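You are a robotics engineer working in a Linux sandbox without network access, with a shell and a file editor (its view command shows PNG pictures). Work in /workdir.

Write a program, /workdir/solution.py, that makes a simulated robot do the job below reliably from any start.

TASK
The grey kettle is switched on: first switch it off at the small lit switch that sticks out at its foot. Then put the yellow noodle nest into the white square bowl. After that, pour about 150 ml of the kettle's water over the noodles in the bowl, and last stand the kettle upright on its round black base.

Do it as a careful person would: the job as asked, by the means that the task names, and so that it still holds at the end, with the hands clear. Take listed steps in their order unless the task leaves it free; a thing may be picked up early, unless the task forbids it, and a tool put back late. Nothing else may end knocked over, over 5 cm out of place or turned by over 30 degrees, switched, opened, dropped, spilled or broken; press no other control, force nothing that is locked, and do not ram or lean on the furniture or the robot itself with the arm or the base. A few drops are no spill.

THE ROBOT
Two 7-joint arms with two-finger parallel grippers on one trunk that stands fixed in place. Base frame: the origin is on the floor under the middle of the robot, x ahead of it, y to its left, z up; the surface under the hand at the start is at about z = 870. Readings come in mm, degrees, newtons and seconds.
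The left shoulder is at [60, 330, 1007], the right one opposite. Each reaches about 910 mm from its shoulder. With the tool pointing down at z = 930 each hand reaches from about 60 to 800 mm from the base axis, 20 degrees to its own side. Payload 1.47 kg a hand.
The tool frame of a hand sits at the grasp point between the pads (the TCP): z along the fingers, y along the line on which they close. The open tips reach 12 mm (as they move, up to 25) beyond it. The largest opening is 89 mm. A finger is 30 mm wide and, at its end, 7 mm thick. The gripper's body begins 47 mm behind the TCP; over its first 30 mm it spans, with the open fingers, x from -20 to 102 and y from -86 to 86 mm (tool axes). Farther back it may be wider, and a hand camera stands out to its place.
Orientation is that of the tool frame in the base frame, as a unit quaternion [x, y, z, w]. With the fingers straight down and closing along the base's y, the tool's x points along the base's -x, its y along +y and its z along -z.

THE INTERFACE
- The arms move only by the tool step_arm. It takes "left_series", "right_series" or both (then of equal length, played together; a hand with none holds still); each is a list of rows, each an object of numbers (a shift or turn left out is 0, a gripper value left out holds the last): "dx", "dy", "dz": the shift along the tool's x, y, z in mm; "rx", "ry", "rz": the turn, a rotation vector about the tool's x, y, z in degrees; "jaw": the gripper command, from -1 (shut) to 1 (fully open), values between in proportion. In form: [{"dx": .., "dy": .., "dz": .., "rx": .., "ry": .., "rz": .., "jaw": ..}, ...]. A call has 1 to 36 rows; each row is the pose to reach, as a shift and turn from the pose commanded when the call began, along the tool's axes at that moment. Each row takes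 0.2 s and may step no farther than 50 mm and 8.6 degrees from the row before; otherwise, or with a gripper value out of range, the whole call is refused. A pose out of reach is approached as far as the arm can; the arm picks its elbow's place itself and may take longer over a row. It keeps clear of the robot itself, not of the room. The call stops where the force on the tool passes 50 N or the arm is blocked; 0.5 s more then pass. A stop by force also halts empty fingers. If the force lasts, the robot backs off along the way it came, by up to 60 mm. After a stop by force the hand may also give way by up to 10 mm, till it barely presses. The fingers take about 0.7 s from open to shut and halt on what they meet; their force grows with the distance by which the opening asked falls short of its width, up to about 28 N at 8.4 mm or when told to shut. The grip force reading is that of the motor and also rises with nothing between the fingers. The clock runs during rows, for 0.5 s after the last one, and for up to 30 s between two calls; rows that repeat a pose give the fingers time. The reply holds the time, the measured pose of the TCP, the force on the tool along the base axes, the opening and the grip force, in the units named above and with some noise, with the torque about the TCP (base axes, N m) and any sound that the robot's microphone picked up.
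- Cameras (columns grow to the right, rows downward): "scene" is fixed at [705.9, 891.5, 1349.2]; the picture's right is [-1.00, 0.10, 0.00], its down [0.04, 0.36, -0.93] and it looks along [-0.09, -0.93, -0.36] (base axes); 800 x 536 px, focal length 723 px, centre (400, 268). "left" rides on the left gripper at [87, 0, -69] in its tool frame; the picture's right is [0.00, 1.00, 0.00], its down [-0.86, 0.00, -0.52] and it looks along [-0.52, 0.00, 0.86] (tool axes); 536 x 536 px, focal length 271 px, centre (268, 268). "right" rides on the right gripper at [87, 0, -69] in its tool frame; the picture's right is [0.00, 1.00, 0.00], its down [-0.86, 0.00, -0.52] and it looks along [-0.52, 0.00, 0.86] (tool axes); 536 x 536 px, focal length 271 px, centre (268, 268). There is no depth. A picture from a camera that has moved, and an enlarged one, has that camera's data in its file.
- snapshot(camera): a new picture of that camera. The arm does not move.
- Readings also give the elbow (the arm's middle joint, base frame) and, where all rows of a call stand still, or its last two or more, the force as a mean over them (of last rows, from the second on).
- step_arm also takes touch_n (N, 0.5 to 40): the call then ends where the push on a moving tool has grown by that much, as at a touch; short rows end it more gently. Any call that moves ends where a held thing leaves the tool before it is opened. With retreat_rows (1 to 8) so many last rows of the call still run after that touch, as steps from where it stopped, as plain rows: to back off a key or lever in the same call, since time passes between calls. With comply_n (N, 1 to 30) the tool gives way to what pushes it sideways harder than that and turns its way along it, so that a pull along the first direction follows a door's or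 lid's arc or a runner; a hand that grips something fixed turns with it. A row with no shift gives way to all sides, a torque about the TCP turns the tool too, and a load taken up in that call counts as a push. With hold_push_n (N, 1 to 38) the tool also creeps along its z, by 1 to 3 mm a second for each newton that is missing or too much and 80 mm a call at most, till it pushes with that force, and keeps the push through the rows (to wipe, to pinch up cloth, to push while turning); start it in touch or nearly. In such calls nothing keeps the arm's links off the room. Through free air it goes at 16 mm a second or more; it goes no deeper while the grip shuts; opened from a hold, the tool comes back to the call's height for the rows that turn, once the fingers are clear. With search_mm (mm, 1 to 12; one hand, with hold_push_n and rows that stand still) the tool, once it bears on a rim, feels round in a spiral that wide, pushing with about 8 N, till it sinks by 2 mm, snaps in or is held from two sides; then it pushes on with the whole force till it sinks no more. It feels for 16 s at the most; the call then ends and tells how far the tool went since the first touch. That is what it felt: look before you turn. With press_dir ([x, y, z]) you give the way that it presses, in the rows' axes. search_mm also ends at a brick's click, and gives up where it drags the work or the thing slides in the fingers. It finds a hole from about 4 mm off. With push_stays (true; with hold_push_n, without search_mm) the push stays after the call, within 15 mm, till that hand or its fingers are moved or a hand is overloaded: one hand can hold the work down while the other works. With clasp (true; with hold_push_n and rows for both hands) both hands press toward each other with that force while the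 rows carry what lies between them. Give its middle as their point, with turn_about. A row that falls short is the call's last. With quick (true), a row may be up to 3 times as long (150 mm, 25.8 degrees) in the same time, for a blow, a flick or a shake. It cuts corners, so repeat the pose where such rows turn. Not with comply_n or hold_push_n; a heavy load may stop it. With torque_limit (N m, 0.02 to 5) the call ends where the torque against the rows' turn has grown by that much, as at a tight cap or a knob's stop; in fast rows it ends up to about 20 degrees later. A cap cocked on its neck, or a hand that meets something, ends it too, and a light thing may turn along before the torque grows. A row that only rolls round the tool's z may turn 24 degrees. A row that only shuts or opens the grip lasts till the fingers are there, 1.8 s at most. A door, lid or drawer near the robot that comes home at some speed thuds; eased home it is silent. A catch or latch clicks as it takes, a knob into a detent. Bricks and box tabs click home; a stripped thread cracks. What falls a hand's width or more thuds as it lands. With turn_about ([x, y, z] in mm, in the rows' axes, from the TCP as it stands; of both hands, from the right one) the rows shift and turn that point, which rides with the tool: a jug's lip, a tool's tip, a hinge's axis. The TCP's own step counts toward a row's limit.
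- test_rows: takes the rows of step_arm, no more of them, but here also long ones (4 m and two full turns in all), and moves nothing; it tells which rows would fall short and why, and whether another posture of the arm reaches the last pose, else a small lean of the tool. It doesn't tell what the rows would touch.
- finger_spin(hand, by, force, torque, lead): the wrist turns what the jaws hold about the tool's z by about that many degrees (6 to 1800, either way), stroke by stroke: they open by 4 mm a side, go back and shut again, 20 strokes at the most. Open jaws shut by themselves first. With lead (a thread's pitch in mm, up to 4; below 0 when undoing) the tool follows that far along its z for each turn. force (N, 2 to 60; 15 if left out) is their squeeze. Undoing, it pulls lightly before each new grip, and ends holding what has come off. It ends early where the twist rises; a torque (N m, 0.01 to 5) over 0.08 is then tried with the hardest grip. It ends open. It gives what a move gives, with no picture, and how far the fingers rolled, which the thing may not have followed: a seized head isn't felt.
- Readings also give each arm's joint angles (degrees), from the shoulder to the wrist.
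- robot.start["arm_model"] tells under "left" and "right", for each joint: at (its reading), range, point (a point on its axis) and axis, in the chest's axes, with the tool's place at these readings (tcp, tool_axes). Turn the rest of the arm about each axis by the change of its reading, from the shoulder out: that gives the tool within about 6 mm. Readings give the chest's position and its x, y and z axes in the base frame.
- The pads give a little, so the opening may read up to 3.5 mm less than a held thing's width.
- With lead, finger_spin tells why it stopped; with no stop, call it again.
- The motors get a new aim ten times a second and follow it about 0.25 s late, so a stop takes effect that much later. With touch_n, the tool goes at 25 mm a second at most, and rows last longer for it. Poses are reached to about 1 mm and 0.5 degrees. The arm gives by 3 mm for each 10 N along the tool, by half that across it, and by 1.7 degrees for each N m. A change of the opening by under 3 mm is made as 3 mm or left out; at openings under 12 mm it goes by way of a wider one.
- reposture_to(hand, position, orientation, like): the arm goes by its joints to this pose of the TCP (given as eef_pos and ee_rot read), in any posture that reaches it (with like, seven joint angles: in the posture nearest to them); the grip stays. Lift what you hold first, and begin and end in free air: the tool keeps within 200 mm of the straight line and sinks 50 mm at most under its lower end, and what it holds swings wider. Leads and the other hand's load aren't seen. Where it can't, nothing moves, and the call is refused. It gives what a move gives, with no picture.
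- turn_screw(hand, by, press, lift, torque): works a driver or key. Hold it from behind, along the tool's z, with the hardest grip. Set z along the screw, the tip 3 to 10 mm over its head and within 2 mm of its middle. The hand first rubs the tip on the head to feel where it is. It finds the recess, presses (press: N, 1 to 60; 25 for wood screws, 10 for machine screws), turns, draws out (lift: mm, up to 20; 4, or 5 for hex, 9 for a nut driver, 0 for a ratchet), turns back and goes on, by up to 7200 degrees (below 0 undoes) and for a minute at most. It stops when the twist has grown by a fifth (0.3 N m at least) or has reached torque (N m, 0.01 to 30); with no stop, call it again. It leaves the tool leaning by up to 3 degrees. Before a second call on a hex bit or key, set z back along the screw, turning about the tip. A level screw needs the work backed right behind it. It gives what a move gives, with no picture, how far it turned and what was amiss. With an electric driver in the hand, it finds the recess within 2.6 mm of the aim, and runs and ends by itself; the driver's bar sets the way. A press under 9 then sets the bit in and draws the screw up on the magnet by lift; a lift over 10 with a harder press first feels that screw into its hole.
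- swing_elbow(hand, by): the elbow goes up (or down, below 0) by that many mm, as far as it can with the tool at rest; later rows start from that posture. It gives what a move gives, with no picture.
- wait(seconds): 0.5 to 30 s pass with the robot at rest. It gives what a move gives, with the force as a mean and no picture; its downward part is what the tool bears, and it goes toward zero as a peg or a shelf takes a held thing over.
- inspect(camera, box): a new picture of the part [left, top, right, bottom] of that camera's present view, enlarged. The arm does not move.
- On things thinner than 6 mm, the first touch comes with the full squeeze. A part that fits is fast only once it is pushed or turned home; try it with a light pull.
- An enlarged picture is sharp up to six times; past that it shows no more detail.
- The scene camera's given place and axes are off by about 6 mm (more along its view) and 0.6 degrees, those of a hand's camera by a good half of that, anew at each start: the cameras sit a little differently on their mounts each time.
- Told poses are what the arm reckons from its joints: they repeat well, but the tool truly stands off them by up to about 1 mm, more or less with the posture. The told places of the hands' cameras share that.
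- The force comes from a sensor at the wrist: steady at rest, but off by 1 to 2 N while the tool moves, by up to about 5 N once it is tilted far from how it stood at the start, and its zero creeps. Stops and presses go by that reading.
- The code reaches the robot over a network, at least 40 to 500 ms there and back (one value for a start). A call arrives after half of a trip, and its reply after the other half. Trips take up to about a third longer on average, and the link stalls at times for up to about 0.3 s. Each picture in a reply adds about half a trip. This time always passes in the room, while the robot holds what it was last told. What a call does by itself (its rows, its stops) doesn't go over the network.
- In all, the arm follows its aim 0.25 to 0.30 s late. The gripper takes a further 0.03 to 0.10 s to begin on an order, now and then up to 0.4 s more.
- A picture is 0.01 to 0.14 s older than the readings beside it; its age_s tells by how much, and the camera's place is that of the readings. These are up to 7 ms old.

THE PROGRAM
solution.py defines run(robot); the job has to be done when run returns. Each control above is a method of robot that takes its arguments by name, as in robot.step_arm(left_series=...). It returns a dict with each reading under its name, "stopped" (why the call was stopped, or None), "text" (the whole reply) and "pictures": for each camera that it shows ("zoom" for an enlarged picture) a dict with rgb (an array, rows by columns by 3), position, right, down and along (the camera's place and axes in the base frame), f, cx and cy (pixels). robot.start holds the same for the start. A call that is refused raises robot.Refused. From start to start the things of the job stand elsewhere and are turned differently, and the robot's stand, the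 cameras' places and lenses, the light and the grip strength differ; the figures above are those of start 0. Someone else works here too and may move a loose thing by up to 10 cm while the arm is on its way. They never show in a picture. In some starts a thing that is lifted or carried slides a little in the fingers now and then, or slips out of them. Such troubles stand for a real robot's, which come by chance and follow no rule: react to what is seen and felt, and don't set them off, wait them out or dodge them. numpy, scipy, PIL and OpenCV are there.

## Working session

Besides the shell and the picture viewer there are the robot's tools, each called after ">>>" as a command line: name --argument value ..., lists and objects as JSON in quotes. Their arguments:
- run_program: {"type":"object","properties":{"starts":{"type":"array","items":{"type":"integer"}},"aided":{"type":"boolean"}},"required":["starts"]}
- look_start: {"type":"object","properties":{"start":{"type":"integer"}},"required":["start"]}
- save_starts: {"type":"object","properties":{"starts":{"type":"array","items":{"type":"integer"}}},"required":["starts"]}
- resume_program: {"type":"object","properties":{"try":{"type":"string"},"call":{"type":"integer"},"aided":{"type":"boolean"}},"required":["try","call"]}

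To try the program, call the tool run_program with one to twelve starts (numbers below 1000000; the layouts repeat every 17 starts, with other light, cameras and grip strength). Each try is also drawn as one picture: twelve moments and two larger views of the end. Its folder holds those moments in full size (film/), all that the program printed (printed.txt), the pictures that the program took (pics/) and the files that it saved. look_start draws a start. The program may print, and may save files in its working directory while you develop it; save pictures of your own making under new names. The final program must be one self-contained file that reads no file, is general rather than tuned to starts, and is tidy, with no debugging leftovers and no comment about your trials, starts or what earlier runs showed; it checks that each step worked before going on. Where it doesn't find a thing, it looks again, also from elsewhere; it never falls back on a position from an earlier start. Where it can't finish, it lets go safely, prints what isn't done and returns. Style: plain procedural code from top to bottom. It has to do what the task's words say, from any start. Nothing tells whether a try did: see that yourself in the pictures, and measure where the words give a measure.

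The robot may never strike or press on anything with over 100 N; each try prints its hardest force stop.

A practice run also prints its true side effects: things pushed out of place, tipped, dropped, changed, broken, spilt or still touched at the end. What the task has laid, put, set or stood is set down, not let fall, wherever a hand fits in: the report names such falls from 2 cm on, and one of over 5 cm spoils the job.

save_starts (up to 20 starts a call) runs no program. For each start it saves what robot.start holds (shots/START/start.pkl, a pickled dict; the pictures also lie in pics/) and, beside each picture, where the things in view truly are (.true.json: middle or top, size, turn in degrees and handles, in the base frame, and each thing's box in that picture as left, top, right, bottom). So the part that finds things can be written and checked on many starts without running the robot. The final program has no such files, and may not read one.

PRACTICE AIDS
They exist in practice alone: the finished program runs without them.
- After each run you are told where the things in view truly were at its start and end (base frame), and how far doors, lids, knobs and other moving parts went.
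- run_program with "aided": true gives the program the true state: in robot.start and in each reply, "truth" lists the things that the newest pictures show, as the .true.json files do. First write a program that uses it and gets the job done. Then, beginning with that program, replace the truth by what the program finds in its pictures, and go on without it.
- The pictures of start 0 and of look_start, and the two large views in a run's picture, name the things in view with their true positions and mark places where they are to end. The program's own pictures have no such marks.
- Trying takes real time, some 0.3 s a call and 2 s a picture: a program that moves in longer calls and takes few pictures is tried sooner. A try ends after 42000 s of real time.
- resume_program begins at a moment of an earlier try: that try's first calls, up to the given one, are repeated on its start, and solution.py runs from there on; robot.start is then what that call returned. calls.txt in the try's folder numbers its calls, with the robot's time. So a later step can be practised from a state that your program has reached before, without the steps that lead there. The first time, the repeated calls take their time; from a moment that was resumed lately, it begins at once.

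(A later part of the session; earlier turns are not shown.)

View /workdir/pics/sheet0.png

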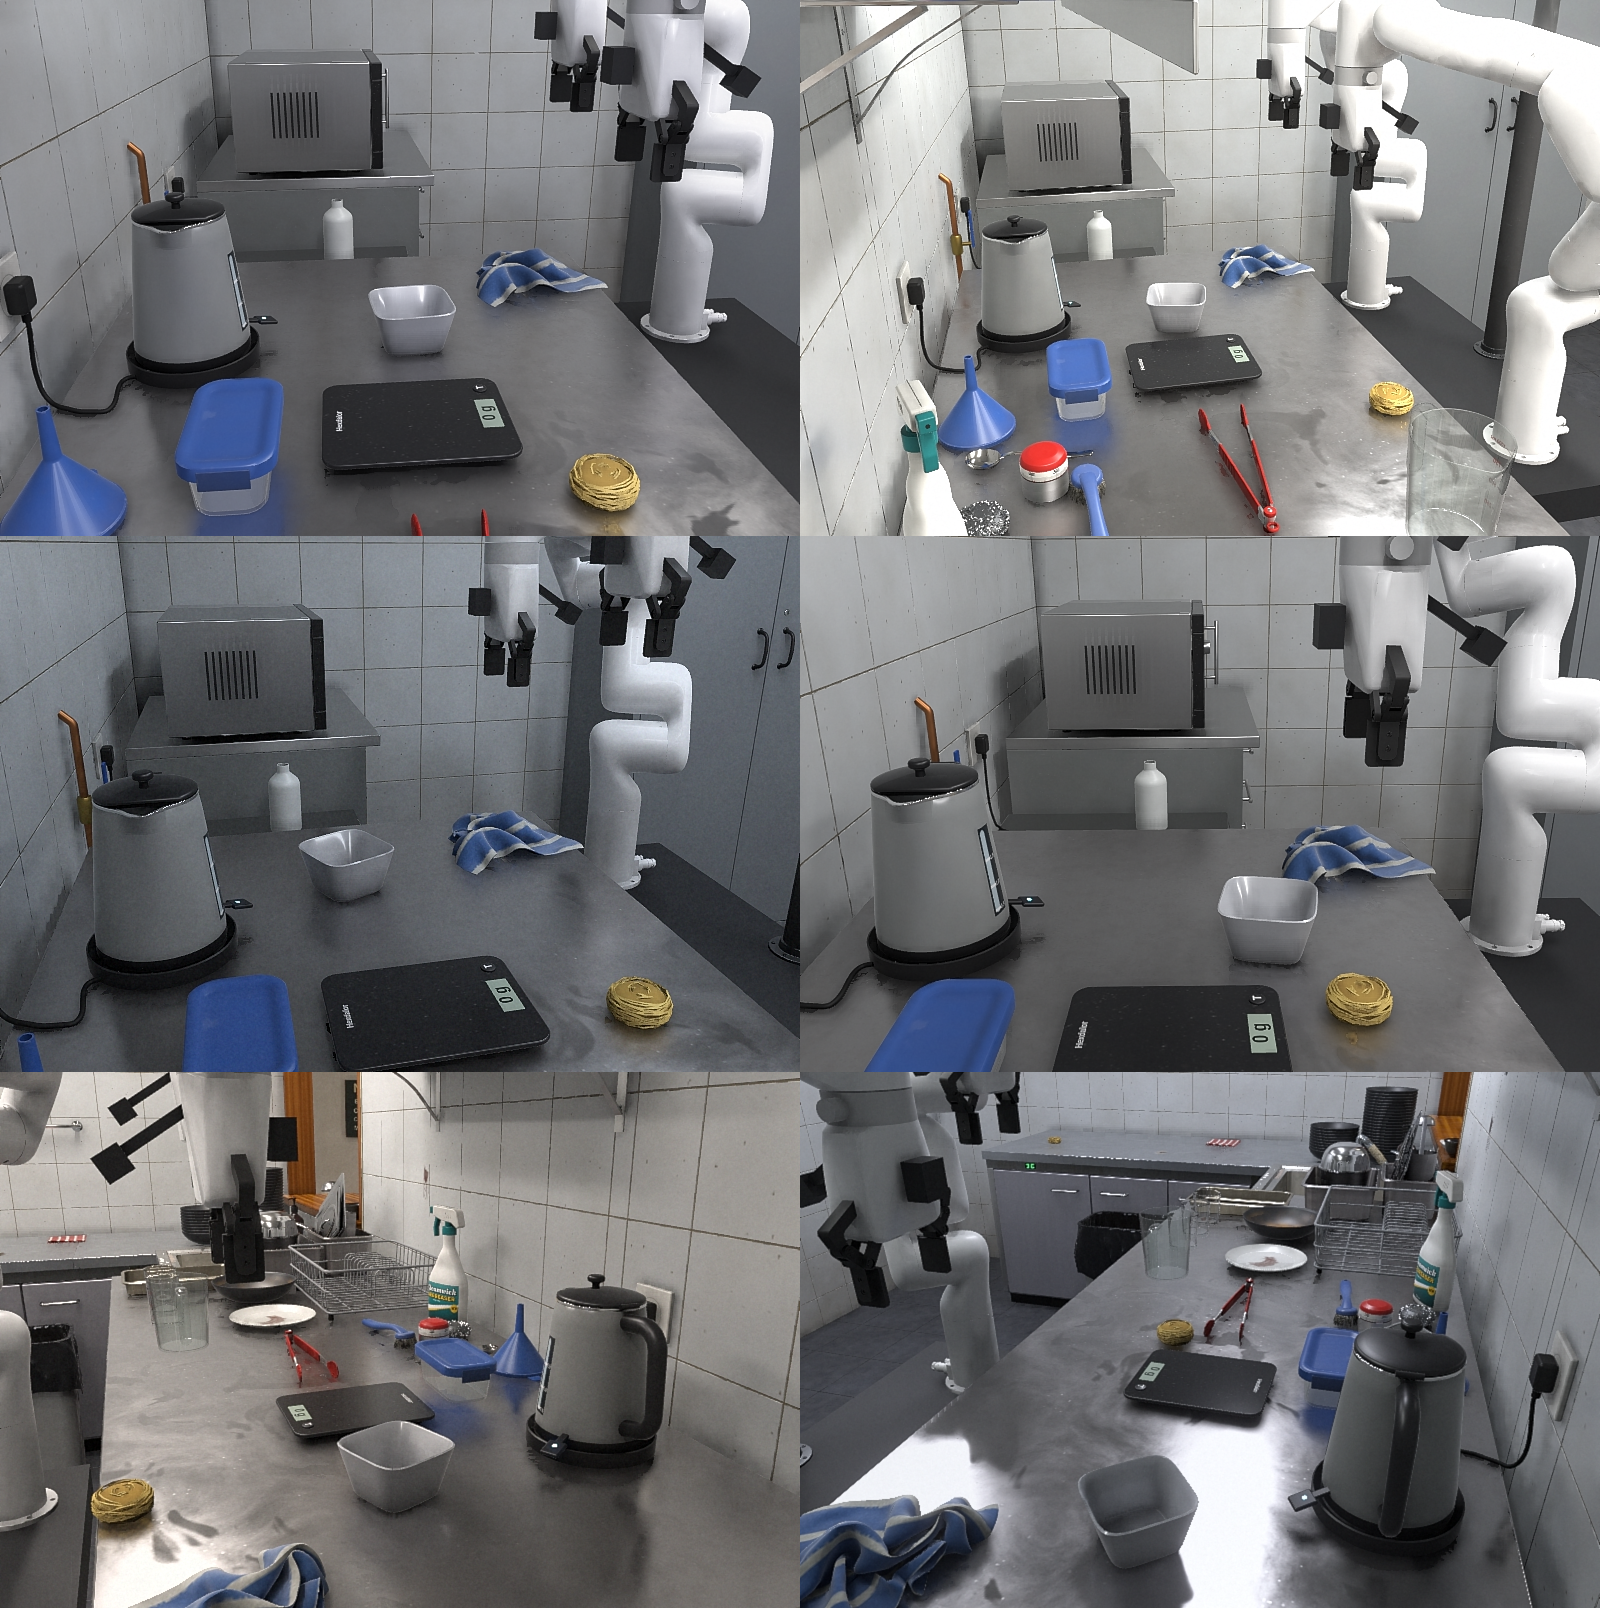

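View /workdir/pics/sheet1.png

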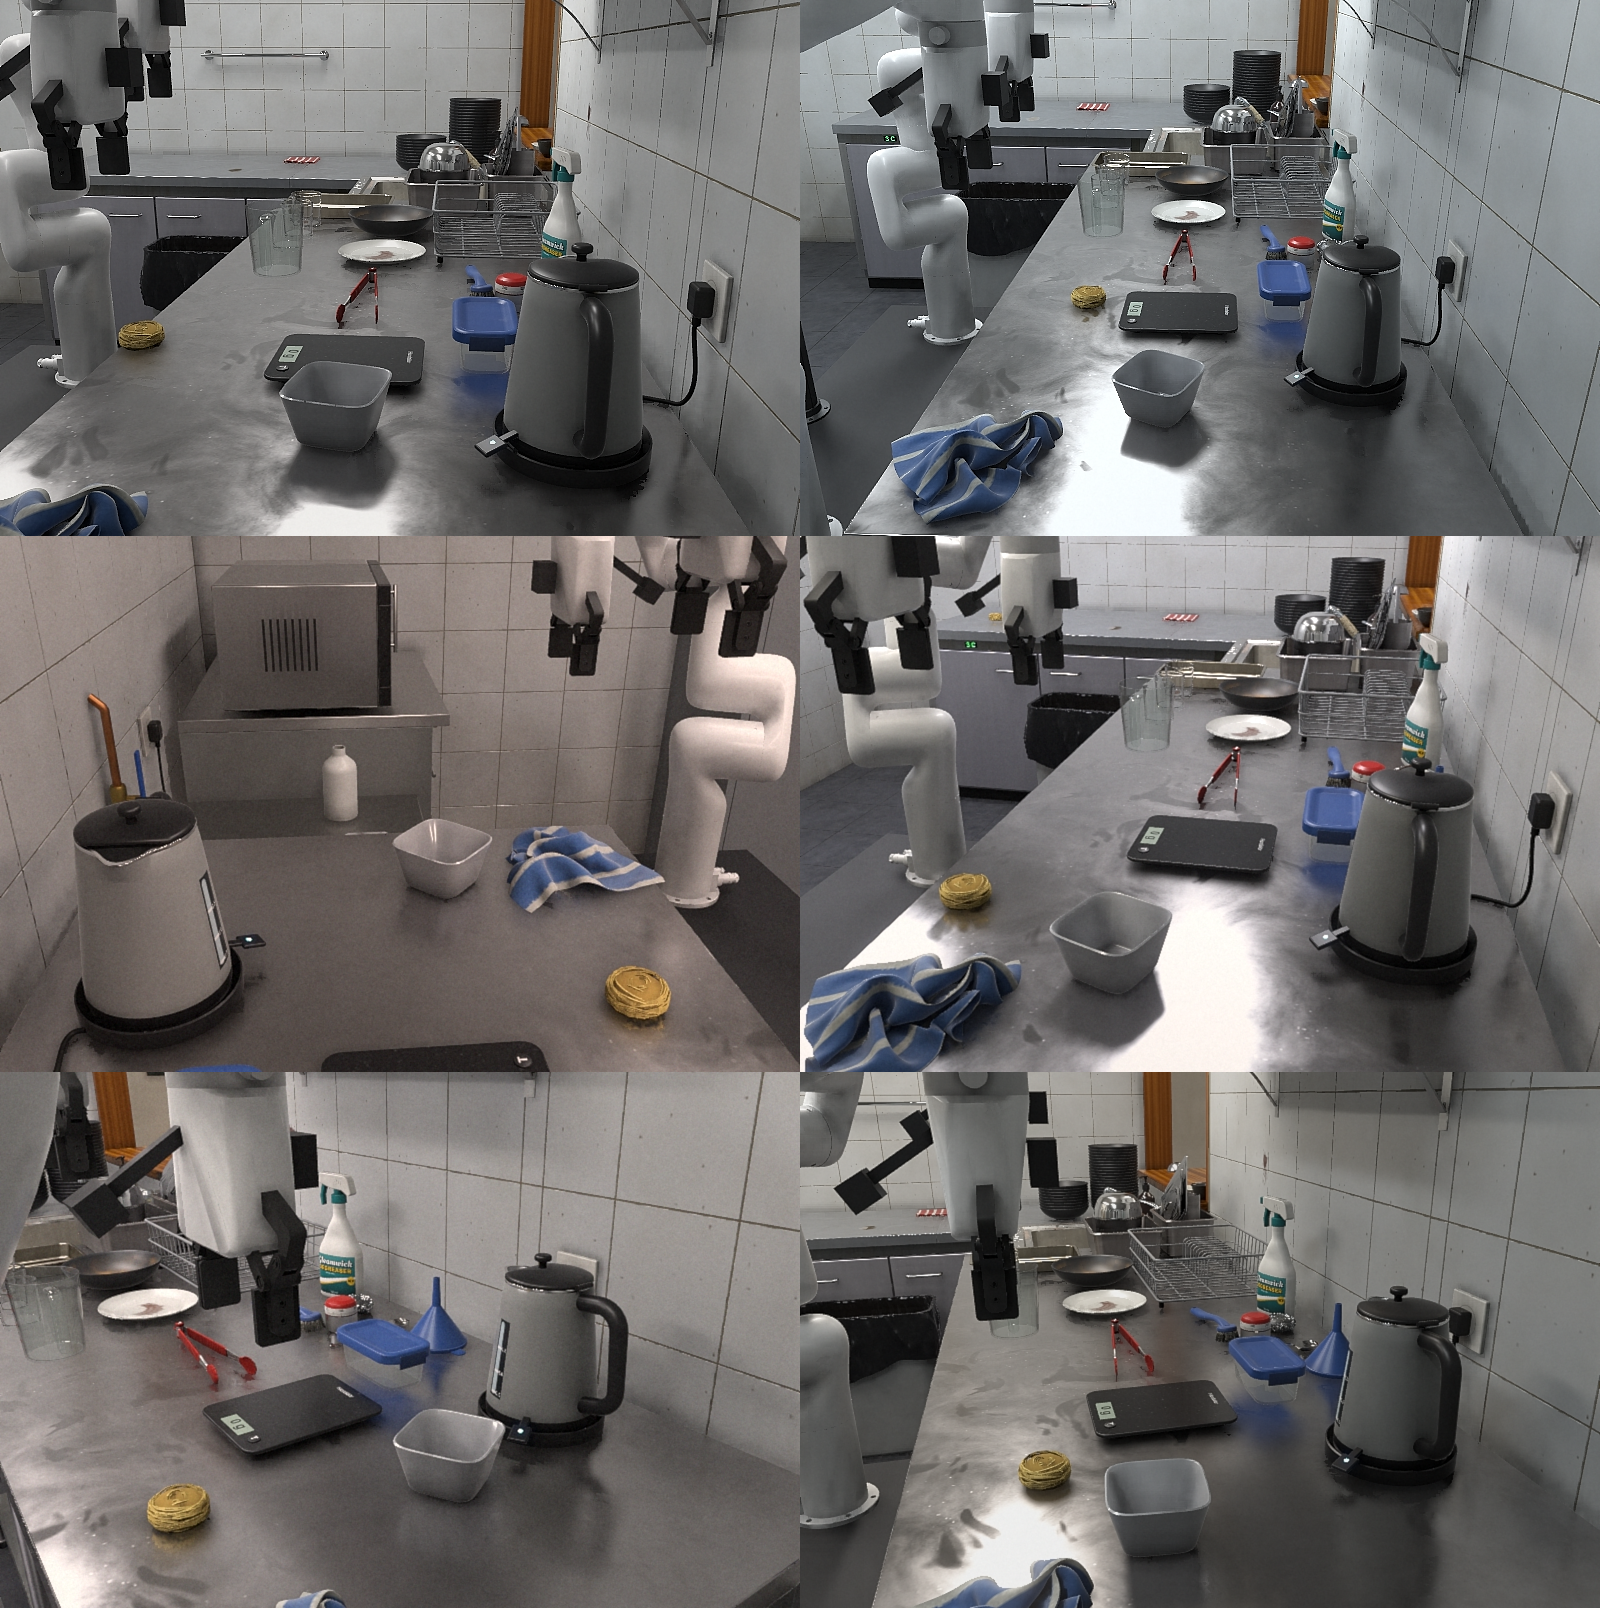

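View /workdir/pics/sheet2.png

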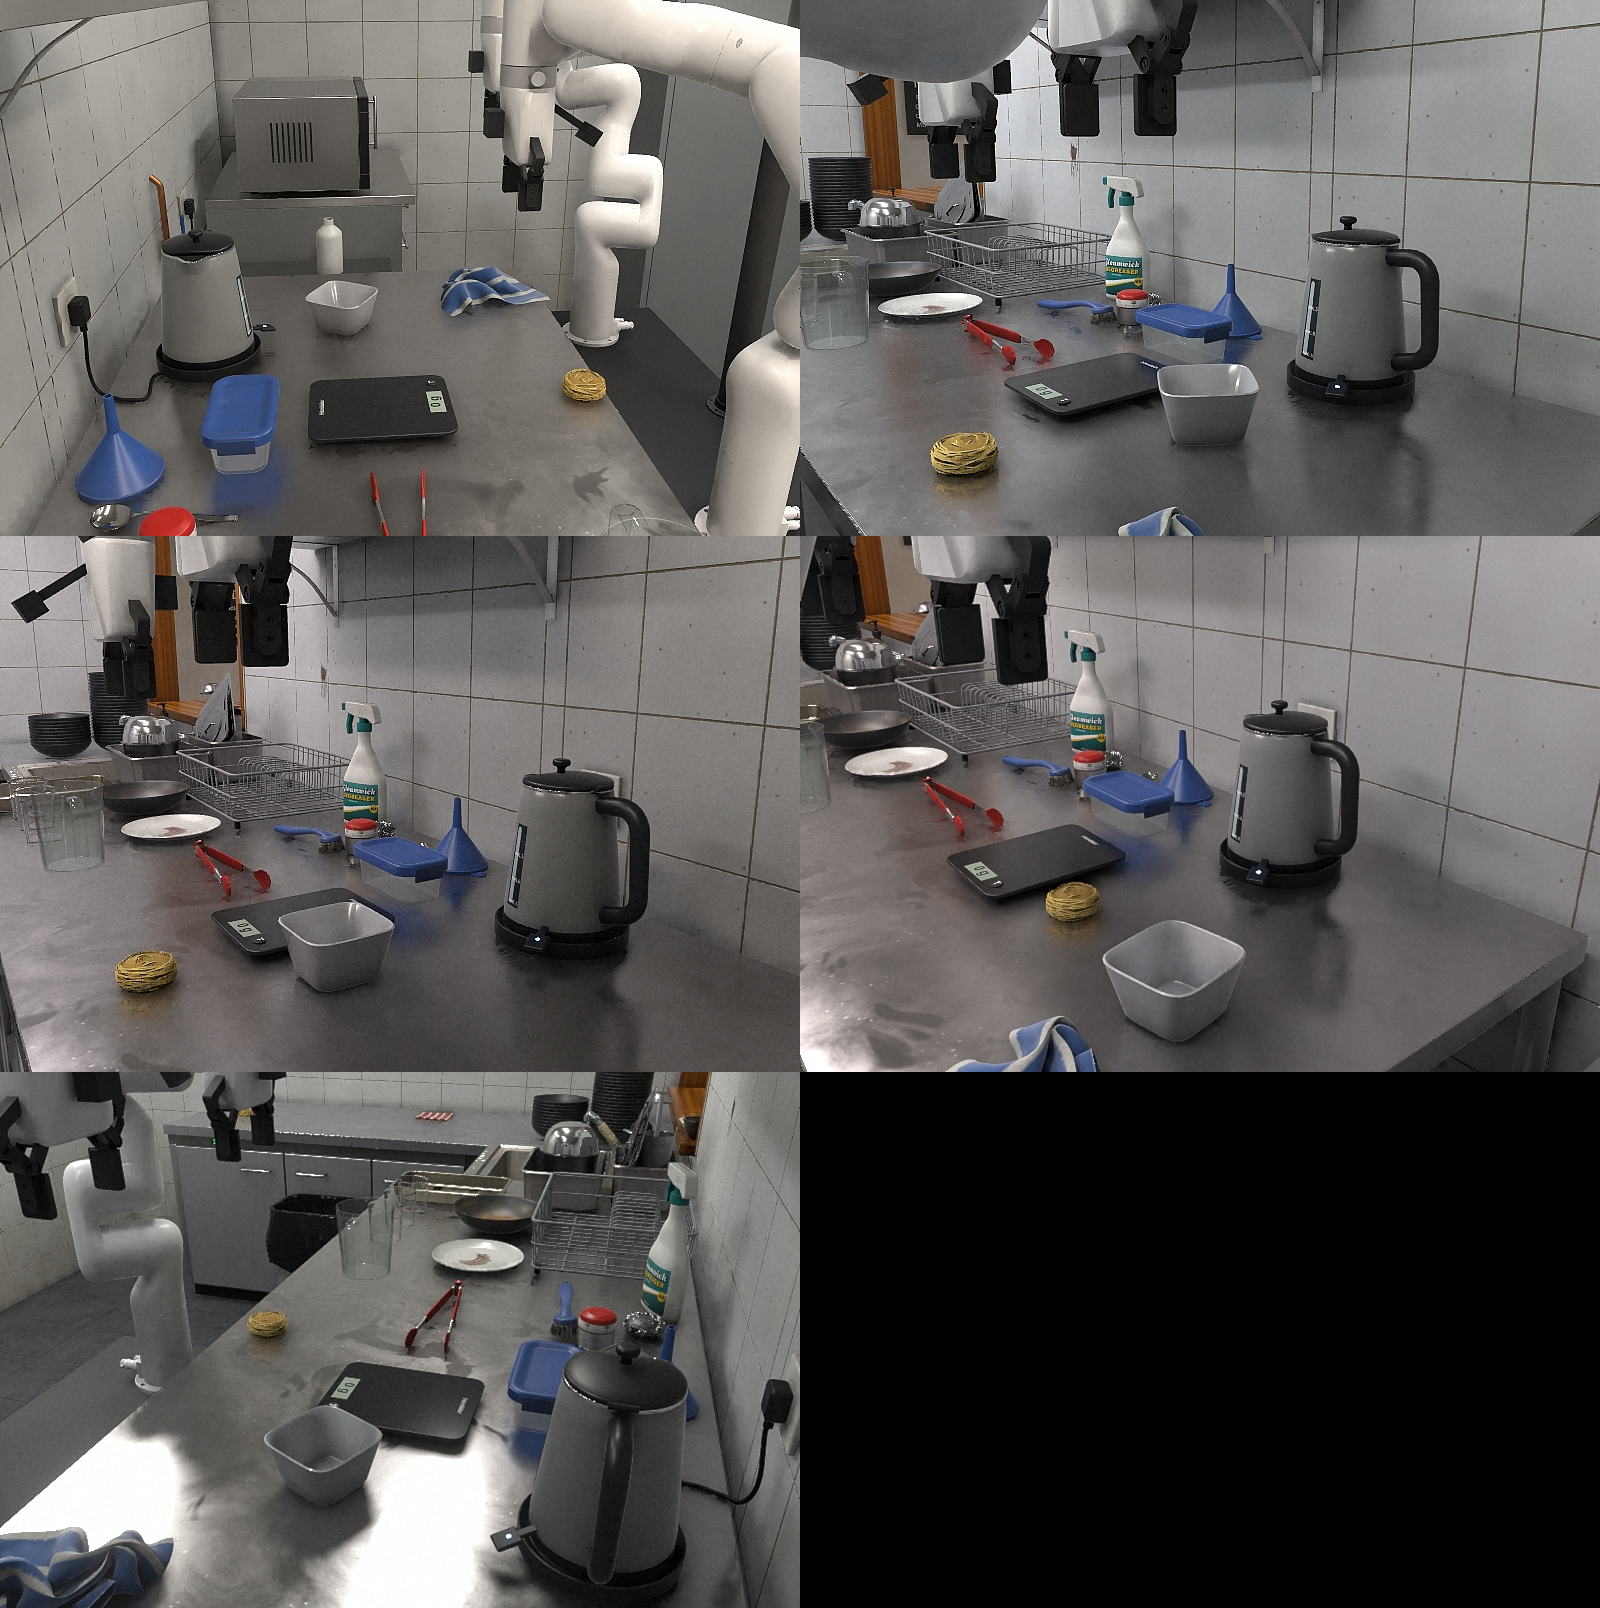

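```bash
cd /workdir; cat > solution.py <<'E'
import numpy as np
def proj(p,X):
    d=np.array(X,float)-p['position']
    z=d@p['along']
    return np.array([p['cx']+p['f']*(d@p['right'])/z,p['cy']+p['f']*(d@p['down'])/z])
def run(robot):
    T={t['name']:t for t in robot.start['truth']}
    p=robot.start['pictures']['scene']
    for n,m in (('kettle',20),('kettle switch',25),('square bowl',10),('noodle nest',10)):
        b=T[n]['box']
        r=robot.inspect(camera='scene',box=[max(0,b[0]-m),max(0,b[1]-m),min(800,b[2]+m),min(536,b[3]+m)])
        z=r['pictures']['zoom']
        print(n,{k:(v if k!='rgb' else v.shape) for k,v in z.items()})
    print(r['text']); print(r.keys())
    for i in range(6):
        r=robot.wait(seconds=[0.5,0.5,2,2,10,10][i])
        print(r['time_s'],r['right_contact_force'],r['right_torque'],r['left_contact_force'],r['left_torque'])
    print(r['text'])
    r=robot.step_arm(right_series=[{'dz':-10}])
    print(r['text']); print(r.keys(), r['pictures'].keys())
    r=robot.test_rows(right_series=[{'dx':-800}])
    print(r)
    print([m for m in dir(robot) if not m.startswith('_')])
E
```

```text
(no output)
```

>>> run_program --starts '[13]' --aided true

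```text
start 13: the program crashed; ended at 0 s after 0 calls; force stops 0; side effects: none; picture: runs/002_start13/film.png
truly, at the start (base frame, mm): kettle switch middle [764.0, -57.0, 899.0], turned to 14.0 degrees (shut 0.0, open 14.0); noodle nest middle [328.0, 94.0, 884.0], turned 80.0 degrees; square bowl middle [586.0, -6.0, 904.0], turned -34.0 degrees; kettle middle [860.0, -33.0, 984.0], turned -90.0 degrees; kitchen scale tare button middle [484.0, 155.0, 889.0], slid to -0.0 (shut 0.0, open 2.0); dish cloth middle [333.0, -244.0, 885.0], its own corners [[401.0, -131.0, 871.0], [404.0, -280.0, 874.0], [295.0, -337.0, 872.0], [184.0, -202.0, 866.0]], 40% lying open; kitchen scale middle [570.0, 210.0, 879.0], turned -90.0 degrees
truly, at the end (base frame, mm): kettle switch middle [764.0, -57.0, 899.0], turned to 14.0 degrees (shut 0.0, open 14.0); noodle nest middle [328.0, 94.0, 884.0], turned 80.0 degrees; square bowl middle [586.0, -6.0, 904.0], turned -34.0 degrees; kettle middle [860.0, -33.0, 984.0], turned -90.0 degrees; kitchen scale tare button middle [484.0, 155.0, 889.0], slid to -0.0 (shut 0.0, open 2.0); dish cloth middle [333.0, -244.0, 885.0], its own corners [[401.0, -131.0, 871.0], [404.0, -280.0, 874.0], [295.0, -337.0, 872.0], [184.0, -202.0, 866.0]], 40% lying open; kitchen scale middle [570.0, 210.0, 879.0], turned -90.0 degrees
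truly, parts that move: kettle switch turns from 0 (shut) to 14 (open) degrees: 14 at the start, 14 to 14 on the way, 14 at the end; kitchen scale tare button slides from 0 (shut) to 2 (open) mm: -0 at the start, -0 to -0 on the way, -0 at the end
Traceback (most recent call last):
  File "solution.py", line 10, in run
    b=T[n]['box']
      ~~~~^^^^^^^
KeyError: 'box'
```

```bash
cd /workdir; python3 - <<'E'
s=open('solution.py').read()
s=s.replace("""    for n,m in (('kettle',20),('kettle switch',25),('square bowl',10),('noodle nest',10)):
        b=T[n]['box']
""","""    print(robot.start['truth'])
    for n,m in (('kettle',115),('kettle switch',35),('square bowl',65),('noodle nest',45)):
        u=proj(p,T[n]['centre']).astype(int).tolist()
        b=u+u
""")
open('solution.py','w').write(s)
E
```

```text
(no output)
```

>>> run_program --starts '[13]' --aided true

```text
start 13: the program ran to its end; ended at 33 s after 12 calls; force stops 0; side effects: none; picture: runs/003_start13/film.png
truly, at the start (base frame, mm): kettle switch middle [764.0, -57.0, 899.0], turned to 14.0 degrees (shut 0.0, open 14.0); noodle nest middle [328.0, 94.0, 884.0], turned 80.0 degrees; square bowl middle [586.0, -6.0, 904.0], turned -34.0 degrees; kettle middle [860.0, -33.0, 984.0], turned -90.0 degrees; kitchen scale tare button middle [484.0, 155.0, 889.0], slid to -0.0 (shut 0.0, open 2.0); dish cloth middle [333.0, -244.0, 885.0], its own corners [[401.0, -131.0, 871.0], [404.0, -280.0, 874.0], [295.0, -337.0, 872.0], [184.0, -202.0, 866.0]], 40% lying open; kitchen scale middle [570.0, 210.0, 879.0], turned -90.0 degrees
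truly, at the end (base frame, mm): kettle switch middle [764.0, -57.0, 899.0], turned to 14.0 degrees (shut 0.0, open 14.0); noodle nest middle [328.0, 94.0, 884.0], turned 80.0 degrees; square bowl middle [586.0, -6.0, 904.0], turned -34.0 degrees; kettle middle [860.0, -33.0, 984.0], turned -90.0 degrees; kitchen scale tare button middle [484.0, 155.0, 889.0], slid to -0.0 (shut 0.0, open 2.0); dish cloth middle [333.0, -244.0, 885.0], its own corners [[401.0, -131.0, 871.0], [404.0, -280.0, 874.0], [295.0, -337.0, 872.0], [184.0, -202.0, 866.0]], 40% lying open; kitchen scale middle [570.0, 210.0, 879.0], turned -90.0 degrees
truly, parts that move: kettle switch turns from 0 (shut) to 14 (open) degrees: 14 at the start, 14 to 14 on the way, 14 at the end; kitchen scale tare button slides from 0 (shut) to 2 (open) mm: -0 at the start, -0 to -0 on the way, -0 at the end
ight_torque: [-0.02, -0.01, 0.0]
right_finger_gap: 88.9
right_grasp_force: 0.0
right_joint angles: [69.5, -24.9, -26.9, 90.2, -11.8, 111.8, -139.5]
right_elbow: [54.1, -414.1, 1293.1]
right joints allow a turn about the tool's z of: [340.0, -90.0]
chest position: [0.1, 0.2, 1006.9]
chest axes: [[1.0, 0.0, 0.0], [0.0, 1.0, 0.0], [0.0, 0.0, 1.0]]
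dict_keys(['stopped', 'text', 'time_s', 'left_eef_pos', 'left_ee_rot', 'left_contact_force', 'left_torque', 'left_finger_gap', 'left_grasp_force', 'left_joint angles', 'left_elbow', 'right_eef_pos', 'right_ee_rot', 'right_contact_force', 'right_torque', 'right_finger_gap', 'right_grasp_force', 'right_joint angles', 'right_elbow', "right joints allow a turn about the tool's z of", 'chest position', 'chest axes', 'truth', 'pictures']) dict_keys([])
{'stopped': None, 'text': 'right hand would fall short: row 1 (row 1: the arm is stretched; short by 594.0 mm and 0.0 degrees; no clear posture reaches the last pose from here)', 'right hand would fall short': 'row 1 (row 1: the arm is stretched; short by 594.0 mm and 0.0 degrees; no clear posture reaches the last pose from here)', 'truth': [{'name': 'kettle switch', 'centre': [764.0, -57.0, 899.0], 'handles': [[759.0, -60.0, 901.0]], 'moves': 'turns', 'axis': [0.5, -0.87, 0.0], 'pivot': [797.0, -38.0, 908.0], 'now': 14.0, 'shut_open': [0.0, 14.0]}, {'name': 'noodle nest', 'centre': [328.0, 94.0, 884.0], 'size': [64.0, 64.0, 28.0], 'yaw': 80.0, 'tilt': 0, 'foot_top_z': [870.0, 898.0]}, {'name': 'square bowl', 'centre': [586.0, -6.0, 904.0], 'size': [116.0, 116.0, 69.0], 'yaw': -34.0, 'tilt': 0, 'foot_top_z': [870.0, 939.0]}, {'name': 'kettle', 'centre': [860.0, -33.0, 984.0], 'size': [219.0, 156.0, 196.0], 'yaw': -90.0, 'tilt': 0, 'foot_top_z': [886.0, 1082.0], 'handles': [[860.0, -127.0, 999.0]]}, {'name': 'kitchen scale tare button', 'centre': [484.0, 155.0, 889.0], 'handles': [[484.0, 155.0, 891.0]], 'moves': 'slides', 'axis': [0.0, 0.0, -1.0], 'now': -0.0, 'shut_open': [0.0, 2.0]}, {'name': 'dish cloth', 'centre': [333.0, -244.0, 885.0], 'corners': [[404.0, -280.0, 874.0], [401.0, -131.0, 871.0], [184.0, -202.0, 866.0], [297.0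, -374.0, 873.0]], 'top_z': 924.0, 'own_corners': [[401.0, -131.0, 871.0], [404.0, -280.0, 874.0], [295.0, -337.0, 872.0], [184.0, -202.0, 866.0]], 'lies_open': 0.4}, {'name': 'kitchen scale', 'centre': [570.0, 210.0, 879.0], 'size': [170.0, 220.0, 18.0], 'yaw': -90.0, 'tilt': 0, 'foot_top_z': [870.0, 888.0]}], 'pictures': {}}
['Refused', 'start']
```

```bash
cd /workdir; ls -R runs/003_start13 | head -50; cut -c1-400 runs/003_start13/printed.txt | sed -n 2,75p; cat runs/003_start13/calls.txt | cut -c1-200
```

```text
runs/003_start13:
calls.txt
film
film.png
pics
printed.txt
solution.py

runs/003_start13/film:
00_0s.png
01_0s.png
02_7s.png
03_7s.png
04_7s.png
05_21s.png
06_21s.png
07_32s.png
08_32s.png
09_32s.png
10_33s.png
11_33s.png

runs/003_start13/pics:
000_left.json
000_left.png
000_right.json
000_right.png
000_scene.json
000_scene.png
001_zoom.json
001_zoom.png
002_zoom.json
002_zoom.png
003_zoom.json
003_zoom.png
004_zoom.json
004_zoom.png
kettle {'position': array([  52.1, -636.3, 1210.2]), 'right': array([ 0.7707, -0.6371,  0.    ]), 'down': array([-0.1134, -0.1371, -0.984 ]), 'along': array([ 0.627 ,  0.7584, -0.1779]), 'f': 1716.0, 'cx': -5.5, 'cy': 186.4, 'age_s': 0.081, 'rgb': (536, 800, 3)}
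kettle switch {'position': array([  52.1, -636.3, 1210.2]), 'right': array([ 0.7707, -0.6371,  0.    ]), 'down': array([-0.1134, -0.1371, -0.984 ]), 'along': array([ 0.627 ,  0.7584, -0.1779]), 'f': 5638.1, 'cx': -672.0, 'cy': -604.9, 'age_s': 0.109, 'rgb': (536, 800, 3)}
square bowl {'position': array([  52.1, -636.3, 1210.2]), 'right': array([ 0.7707, -0.6371,  0.    ]), 'down': array([-0.1134, -0.1371, -0.984 ]), 'along': array([ 0.627 ,  0.7584, -0.1779]), 'f': 3035.9, 'cx': 367.0, 'cy': -272.1, 'age_s': 0.101, 'rgb': (536, 800, 3)}
noodle nest {'position': array([  52.1, -636.3, 1210.2]), 'right': array([ 0.7707, -0.6371,  0.    ]), 'down': array([-0.1134, -0.1371, -0.984 ]), 'along': array([ 0.627 ,  0.7584, -0.1779]), 'f': 4385.2, 'cx': 1817.4, 'cy': -786.1, 'age_s': 0.094, 'rgb': (536, 800, 3)}
5.96 times; it has an f, cx and cy of its own
dict_keys(['stopped', 'text', '5.96 times; it has an f, cx and cy of its own', 'truth', 'pictures'])
3.1 [0.0, 0.1, -0.1] [-0.01, -0.01, 0.0] [-0.1, 0.0, -0.2] [0.0, 0.0, 0.0]
4.5 [0.2, 0.0, -0.1] [-0.01, 0.03, 0.0] [-0.1, 0.1, 0.0] [-0.02, -0.02, 0.0]
7.3 [0.1, 0.2, -0.2] [-0.03, 0.02, 0.0] [0.0, 0.0, -0.2] [-0.01, 0.0, 0.0]
10.1 [-0.1, 0.0, -0.1] [0.0, -0.02, 0.0] [-0.2, -0.1, 0.1] [0.01, -0.02, 0.0]
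20.9 [0.2, -0.1, 0.0] [0.02, 0.04, 0.0] [-0.2, 0.0, 0.0] [0.0, -0.03, 0.0]
31.7 [-0.2, 0.2, -0.1] [-0.04, -0.03, 0.0] [-0.1, 0.0, 0.1] [0.0, -0.02, 0.0]
time_s: 31.7
left_eef_pos: [363.0, 144.8, 1186.8]
left_ee_rot: [0.0, 1.0, -0.001, -0.001]
left_contact_force: [-0.1, 0.0, 0.1]
left_mean force: [-0.11, -0.01, -0.02]
left_torque: [0.0, -0.02, 0.0]
left_finger_gap: 88.9
left_grasp_force: 0.1
left_joint angles: [67.2, -22.0, -25.7, 99.4, -9.4, 100.5, -138.6]
left_elbow: [54.9, 399.1, 1296.2]
right_eef_pos: [343.0, -188.7, 1233.4]
right_ee_rot: [0.001, 1.0, 0.0, 0.0]
right_contact_force: [-0.2, 0.2, -0.1]
right_mean force: [-0.03, 0.06, -0.15]
right_torque: [-0.04, -0.03, 0.0]
right_finger_gap: 88.9
right_grasp_force: 0.1
right_joint angles: [69.4, -26.1, -26.7, 93.0, -12.1, 110.2, -139.0]
right_elbow: [52.0, -419.0, 1290.9]
chest position: [0.1, 0.2, 1006.9]
chest axes: [[1.0, 0.0, 0.0], [0.0, 1.0, 0.0], [0.0, 0.0, 1.0]]
time_s: 32.8
left_eef_pos: [363.0, 144.7, 1186.8]
left_ee_rot: [0.0, 1.0, -0.001, -0.001]
left_contact_force: [0.0, -0.2, 0.0]
left_torque: [0.03, -0.01, 0.0]
left_finger_gap: 88.9
left_grasp_force: 0.1
left_joint angles: [67.2, -22.0, -25.7, 99.4, -9.4, 100.5, -138.6]
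left_elbow: [56.0, 399.0, 1296.2]
right_eef_pos: [343.0, -188.7, 1243.7]
right_ee_rot: [0.001, 1.0, 0.001, 0.0]
right_contact_force: [-0.1, 0.2, -0.6]
right_torque: [-0.02, -0.01, 0.0]
right_finger_gap: 88.9
right_grasp_force: 0.0
right_joint angles: [69.5, -24.9, -26.9, 90.2, -11.8, 111.8, -139.5]
right_elbow: [54.1, -414.1, 1293.1]
right joints allow a turn about the tool's z of: [340.0, -90.0]
chest position: [0.1, 0.2, 1006.9]
chest axes: [[1.0, 0.0, 0.0], [0.0, 1.0, 0.0], [0.0, 0.0, 1.0]]
dict_keys(['stopped', 'text', 'time_s', 'left_eef_pos', 'left_ee_rot', 'left_contact_force', 'left_torque', 'left_finger_gap', 'left_grasp_force', 'left_joint angles', 'left_elbow', 'right_eef_pos', 'right_ee_rot', 'right_contact_force', 'right_torque', 'right_finger_gap', 'right_grasp_force', 'right_joint angles', 'right_elbow', "right joints allow a turn about the tool's z of", 'chest position',
{'stopped': None, 'text': 'right hand would fall short: row 1 (row 1: the arm is stretched; short by 594.0 mm and 0.0 degrees; no clear posture reaches the last pose from here)', 'right hand would fall short': 'row 1 (row 1: the arm is stretched; short by 594.0 mm and 0.0 degrees; no clear posture reaches the last pose from here)', 'truth': [{'name': 'kettle switch', 'centre': [764.0, -57.0, 899.0
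['Refused', 'start']
1 0.2 s inspect
2 0.7 s inspect
3 1.2 s inspect
4 1.7 s inspect
5 3.1 s wait
6 4.5 s wait
7 7.3 s wait
8 10.1 s wait
9 20.9 s wait
10 31.7 s wait
11 32.8 s step_arm
12 33.0 s test_rows
```

View /workdir/runs/003_start13/pics/001_zoom.png

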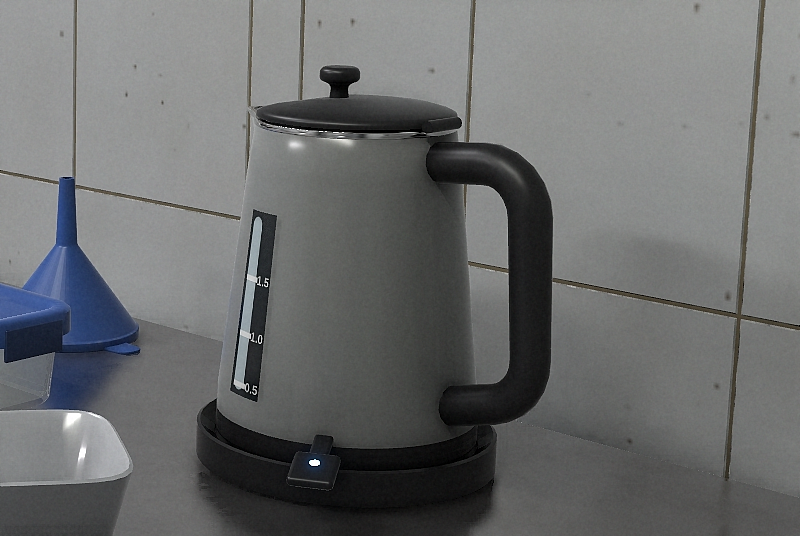

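View /workdir/runs/003_start13/pics/002_zoom.png

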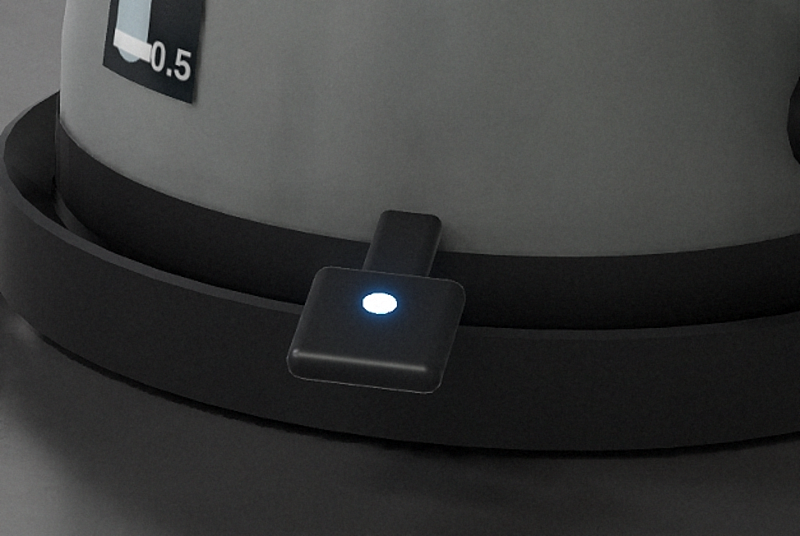

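View /workdir/runs/003_start13/pics/003_zoom.png

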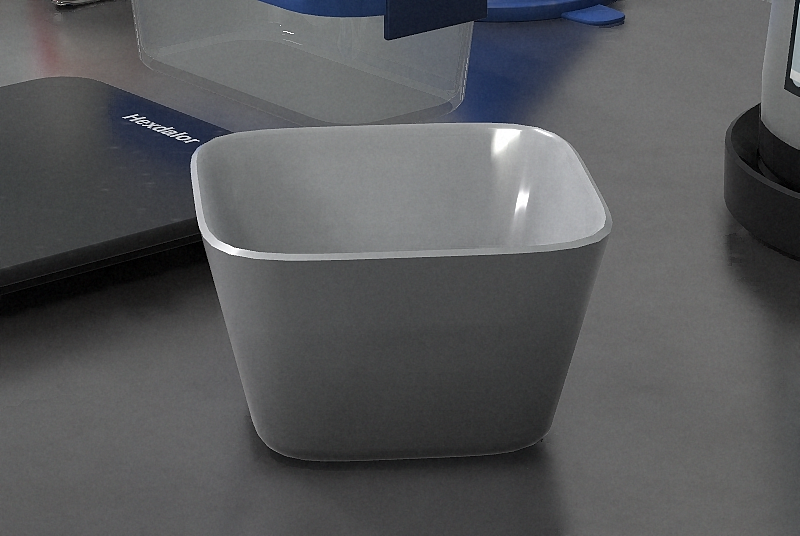

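```bash
cd /workdir
cat > kin.py <<'E'
import numpy as np, pickle
from scipy.spatial.transform import Rotation as Rot
from scipy.optimize import least_squares
S=pickle.load(open('/workdir/shots/0/start.pkl','rb'))
def fk(hand,q,pts=False):
    m=S['arm_model'][hand]
    R=np.eye(3);t=np.zeros(3);P=[]
    for i in range(7):
        p=np.array(m['point'][i]);a=np.array(m['axis'][i]);a=a/np.linalg.norm(a)
        P.append(R@p+t+[0,0,1007])
        Ri=Rot.from_rotvec(a*np.radians(q[i]-m['at'][i])).as_matrix()
        t=t+R@(p-Ri@p);R=R@Ri
    pos=R@np.array(m['tcp'])+t+[0,0,1007]
    A=R@np.array(m['tool_axes']).T
    return (pos,A,np.array(P)) if pts else (pos,A)
def ik(hand,pos,A,q0,w=0.01):
    m=S['arm_model'][hand];rg=np.array(m['range'])
    def f(q):
        p,B=fk(hand,q)
        return np.r_[p-pos,np.degrees(Rot.from_matrix(B@A.T).as_rotvec())*3,w*(q-q0)]
    r=least_squares(f,np.clip(q0,rg[:,0]+1,rg[:,1]-1),bounds=(rg[:,0],rg[:,1]))
    return r.x,np.linalg.norm(r.fun[:6])
def ori(yaw,pitch,roll=0):
    """tool z at heading yaw, pitch below the horizon; roll 0: camera on top / toward robot when down"""
    y,p=np.radians([yaw,pitch])
    z=np.array([np.cos(y)*np.cos(p),np.sin(y)*np.cos(p),-np.sin(p)])
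    x=np.array([np.cos(y)*np.sin(p),np.sin(y)*np.sin(p),np.cos(p)])
    return np.c_[x,np.cross(z,x),z]@Rot.from_euler('z',roll,degrees=True).as_matrix()
if __name__=='__main__':
    np.set_printoptions(precision=1,suppress=True,linewidth=150)
    print(ori(0,90),ori(0,90,180))
    q0=np.array(S['right_joint angles'])
    for roll in (0,180):
      for name,pos,yaw,pitch in [('h910',(910,-177,1000),10,0),('h910',(910,-177,1000),20,15),('h910',(910,-177,1000),20,30),('h910',(910,-177,1000),35,10),('h910',(910,-177,1000),20,45),('h860',(860,-77,1000),20,15),('sw',(800,-110,895),30,20),('sw',(800,-110,895),30,40),('sw',(800,-110,895),30,60)]:
        best=None
        for s in ([20,30,0,120,0,0,0],[20,30,0,120,0,0,-170],[20,30,0,120,0,0,170],q0):
            q,e=ik('right',np.array(pos,float),ori(yaw,pitch,roll),np.array(s,float))
            if best is None or e<best[1]-0.5: best=(q,e)
        print(roll,name,yaw,pitch,best[0],round(best[1],1),fk('right',best[0],True)[2][[3,4]].ravel())
E
python3 kin.py
```

```text
[[ 1.  0.  0.]
 [ 0. -1.  0.]
 [ 0.  0. -1.]] [[-1. -0.  0.]
 [-0.  1.  0.]
 [-0. -0. -1.]]
0 h910 10 0 [ 11.1  69.7  -2.   55.8   0.6 -35.5   1.3] 0.0 [ 347.8 -275.6 1059.6  667.2 -221.5  924.1]
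0 h910 20 15 [ -8.4  62.8  30.6  63.9 -18.9 -14.4 -11.2] 0.0 [ 342.2 -344.6 1100.5  662.8 -251.2  991.9]
0 h910 20 30 [ -1.1  56.3  19.7  59.6   1.2   7.2 -20.1] 0.0 [ 331.4 -317.5 1128.6  666.7 -237.7 1061.6]
0 h910 35 10 [-24.2  80.8  73.4  61.9 -18.3   0.  -55.6] 0.0 [ 346.6 -403.6 1038.8  668.8 -269.2 1000.7]
0 h910 20 45 [  6.7  66.3   7.6  29.1   3.5  40.7 -14.8] 0.1 [ 346.4 -289.5 1076.9  690.5 -236.1 1122.6]
0 h860 20 15 [ 12.9  52.9   5.7  75.7  -6.  -23.3   0.2] 0.0 [ 317.3 -265.9 1142.2  617.5 -165.4  990.5]
0 sw 30 20 [ -3.6  54.4  17.3  91.7 -31.  -32.7   5. ] 0.0 [ 327.8 -331.2 1136.8  580.  -244.5  908.3]
0 sw 30 40 [ -5.9  46.7  26.5  91.   -6.6  -1.7 -18.7] 0.0 [ 306.7 -332.1 1173.5  584.  -206.5  998.5]
0 sw 30 60 [  9.3  46.8   8.8  72.4   3.1  32.2 -18.5] 0.0 [ 304.6 -281.8 1169.6  627.  -181.9 1072.7]
180 h910 10 0 [  12.5   69.8   -6.1   55.8    0.7  -35.5 -174.8] 0.0 [ 347.2 -271.9 1059.3  668.1 -226.6  924.3]
180 h910 20 15 [  -8.    66.3   23.2   51.   -67.4  -11.7 -138.6] 0.0 [ 347.7 -349.4 1080.5  689.3 -310.8 1008.8]
180 h910 20 30 [ -11.1   61.6   36.8   56.8  -38.5   10.9 -175. ] 0.0 [ 338.6 -352.4 1109.4  675.8 -269.3 1057.8]
180 h910 35 10 [-13.7  64.4  48.8  55.1  68.    9.9  65.7] 0.0 [ 340.6 -357.8 1102.1  675.6 -256.6 1073.6]
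180 h910 20 45 [  6.9  66.2   6.7  29.3   4.5  40.6 164.9] 0.1 [ 346.3 -289.2 1077.4  690.4 -235.9 1122.6]
180 h860 20 15 [ 35.3  65.6 -55.8  62.6 -42.7 -33.1 -95.2] 0.0 [ 312.8 -204.3 1101.1  660.2 -230.3 1057.2]
180 sw 30 20 [ 12.2  43.3   4.5  83.5 140.4  19.8  29.9] 0.0 [ 292.9 -275.3 1184.1  599.8 -182.  1041.3]
180 sw 30 40 [ 14.5  43.4   6.3  84.7  61.4   6.3 108.4] 0.0 [ 290.2 -264.5 1184.   586.9 -149.8 1035.3]
180 sw 30 60 [ 26.6  48.1 -17.1  70.9  32.4  36.2 146.3] 0.0 [ 291.7 -231.1 1165.4  624.6 -162.6 1077.1]
```

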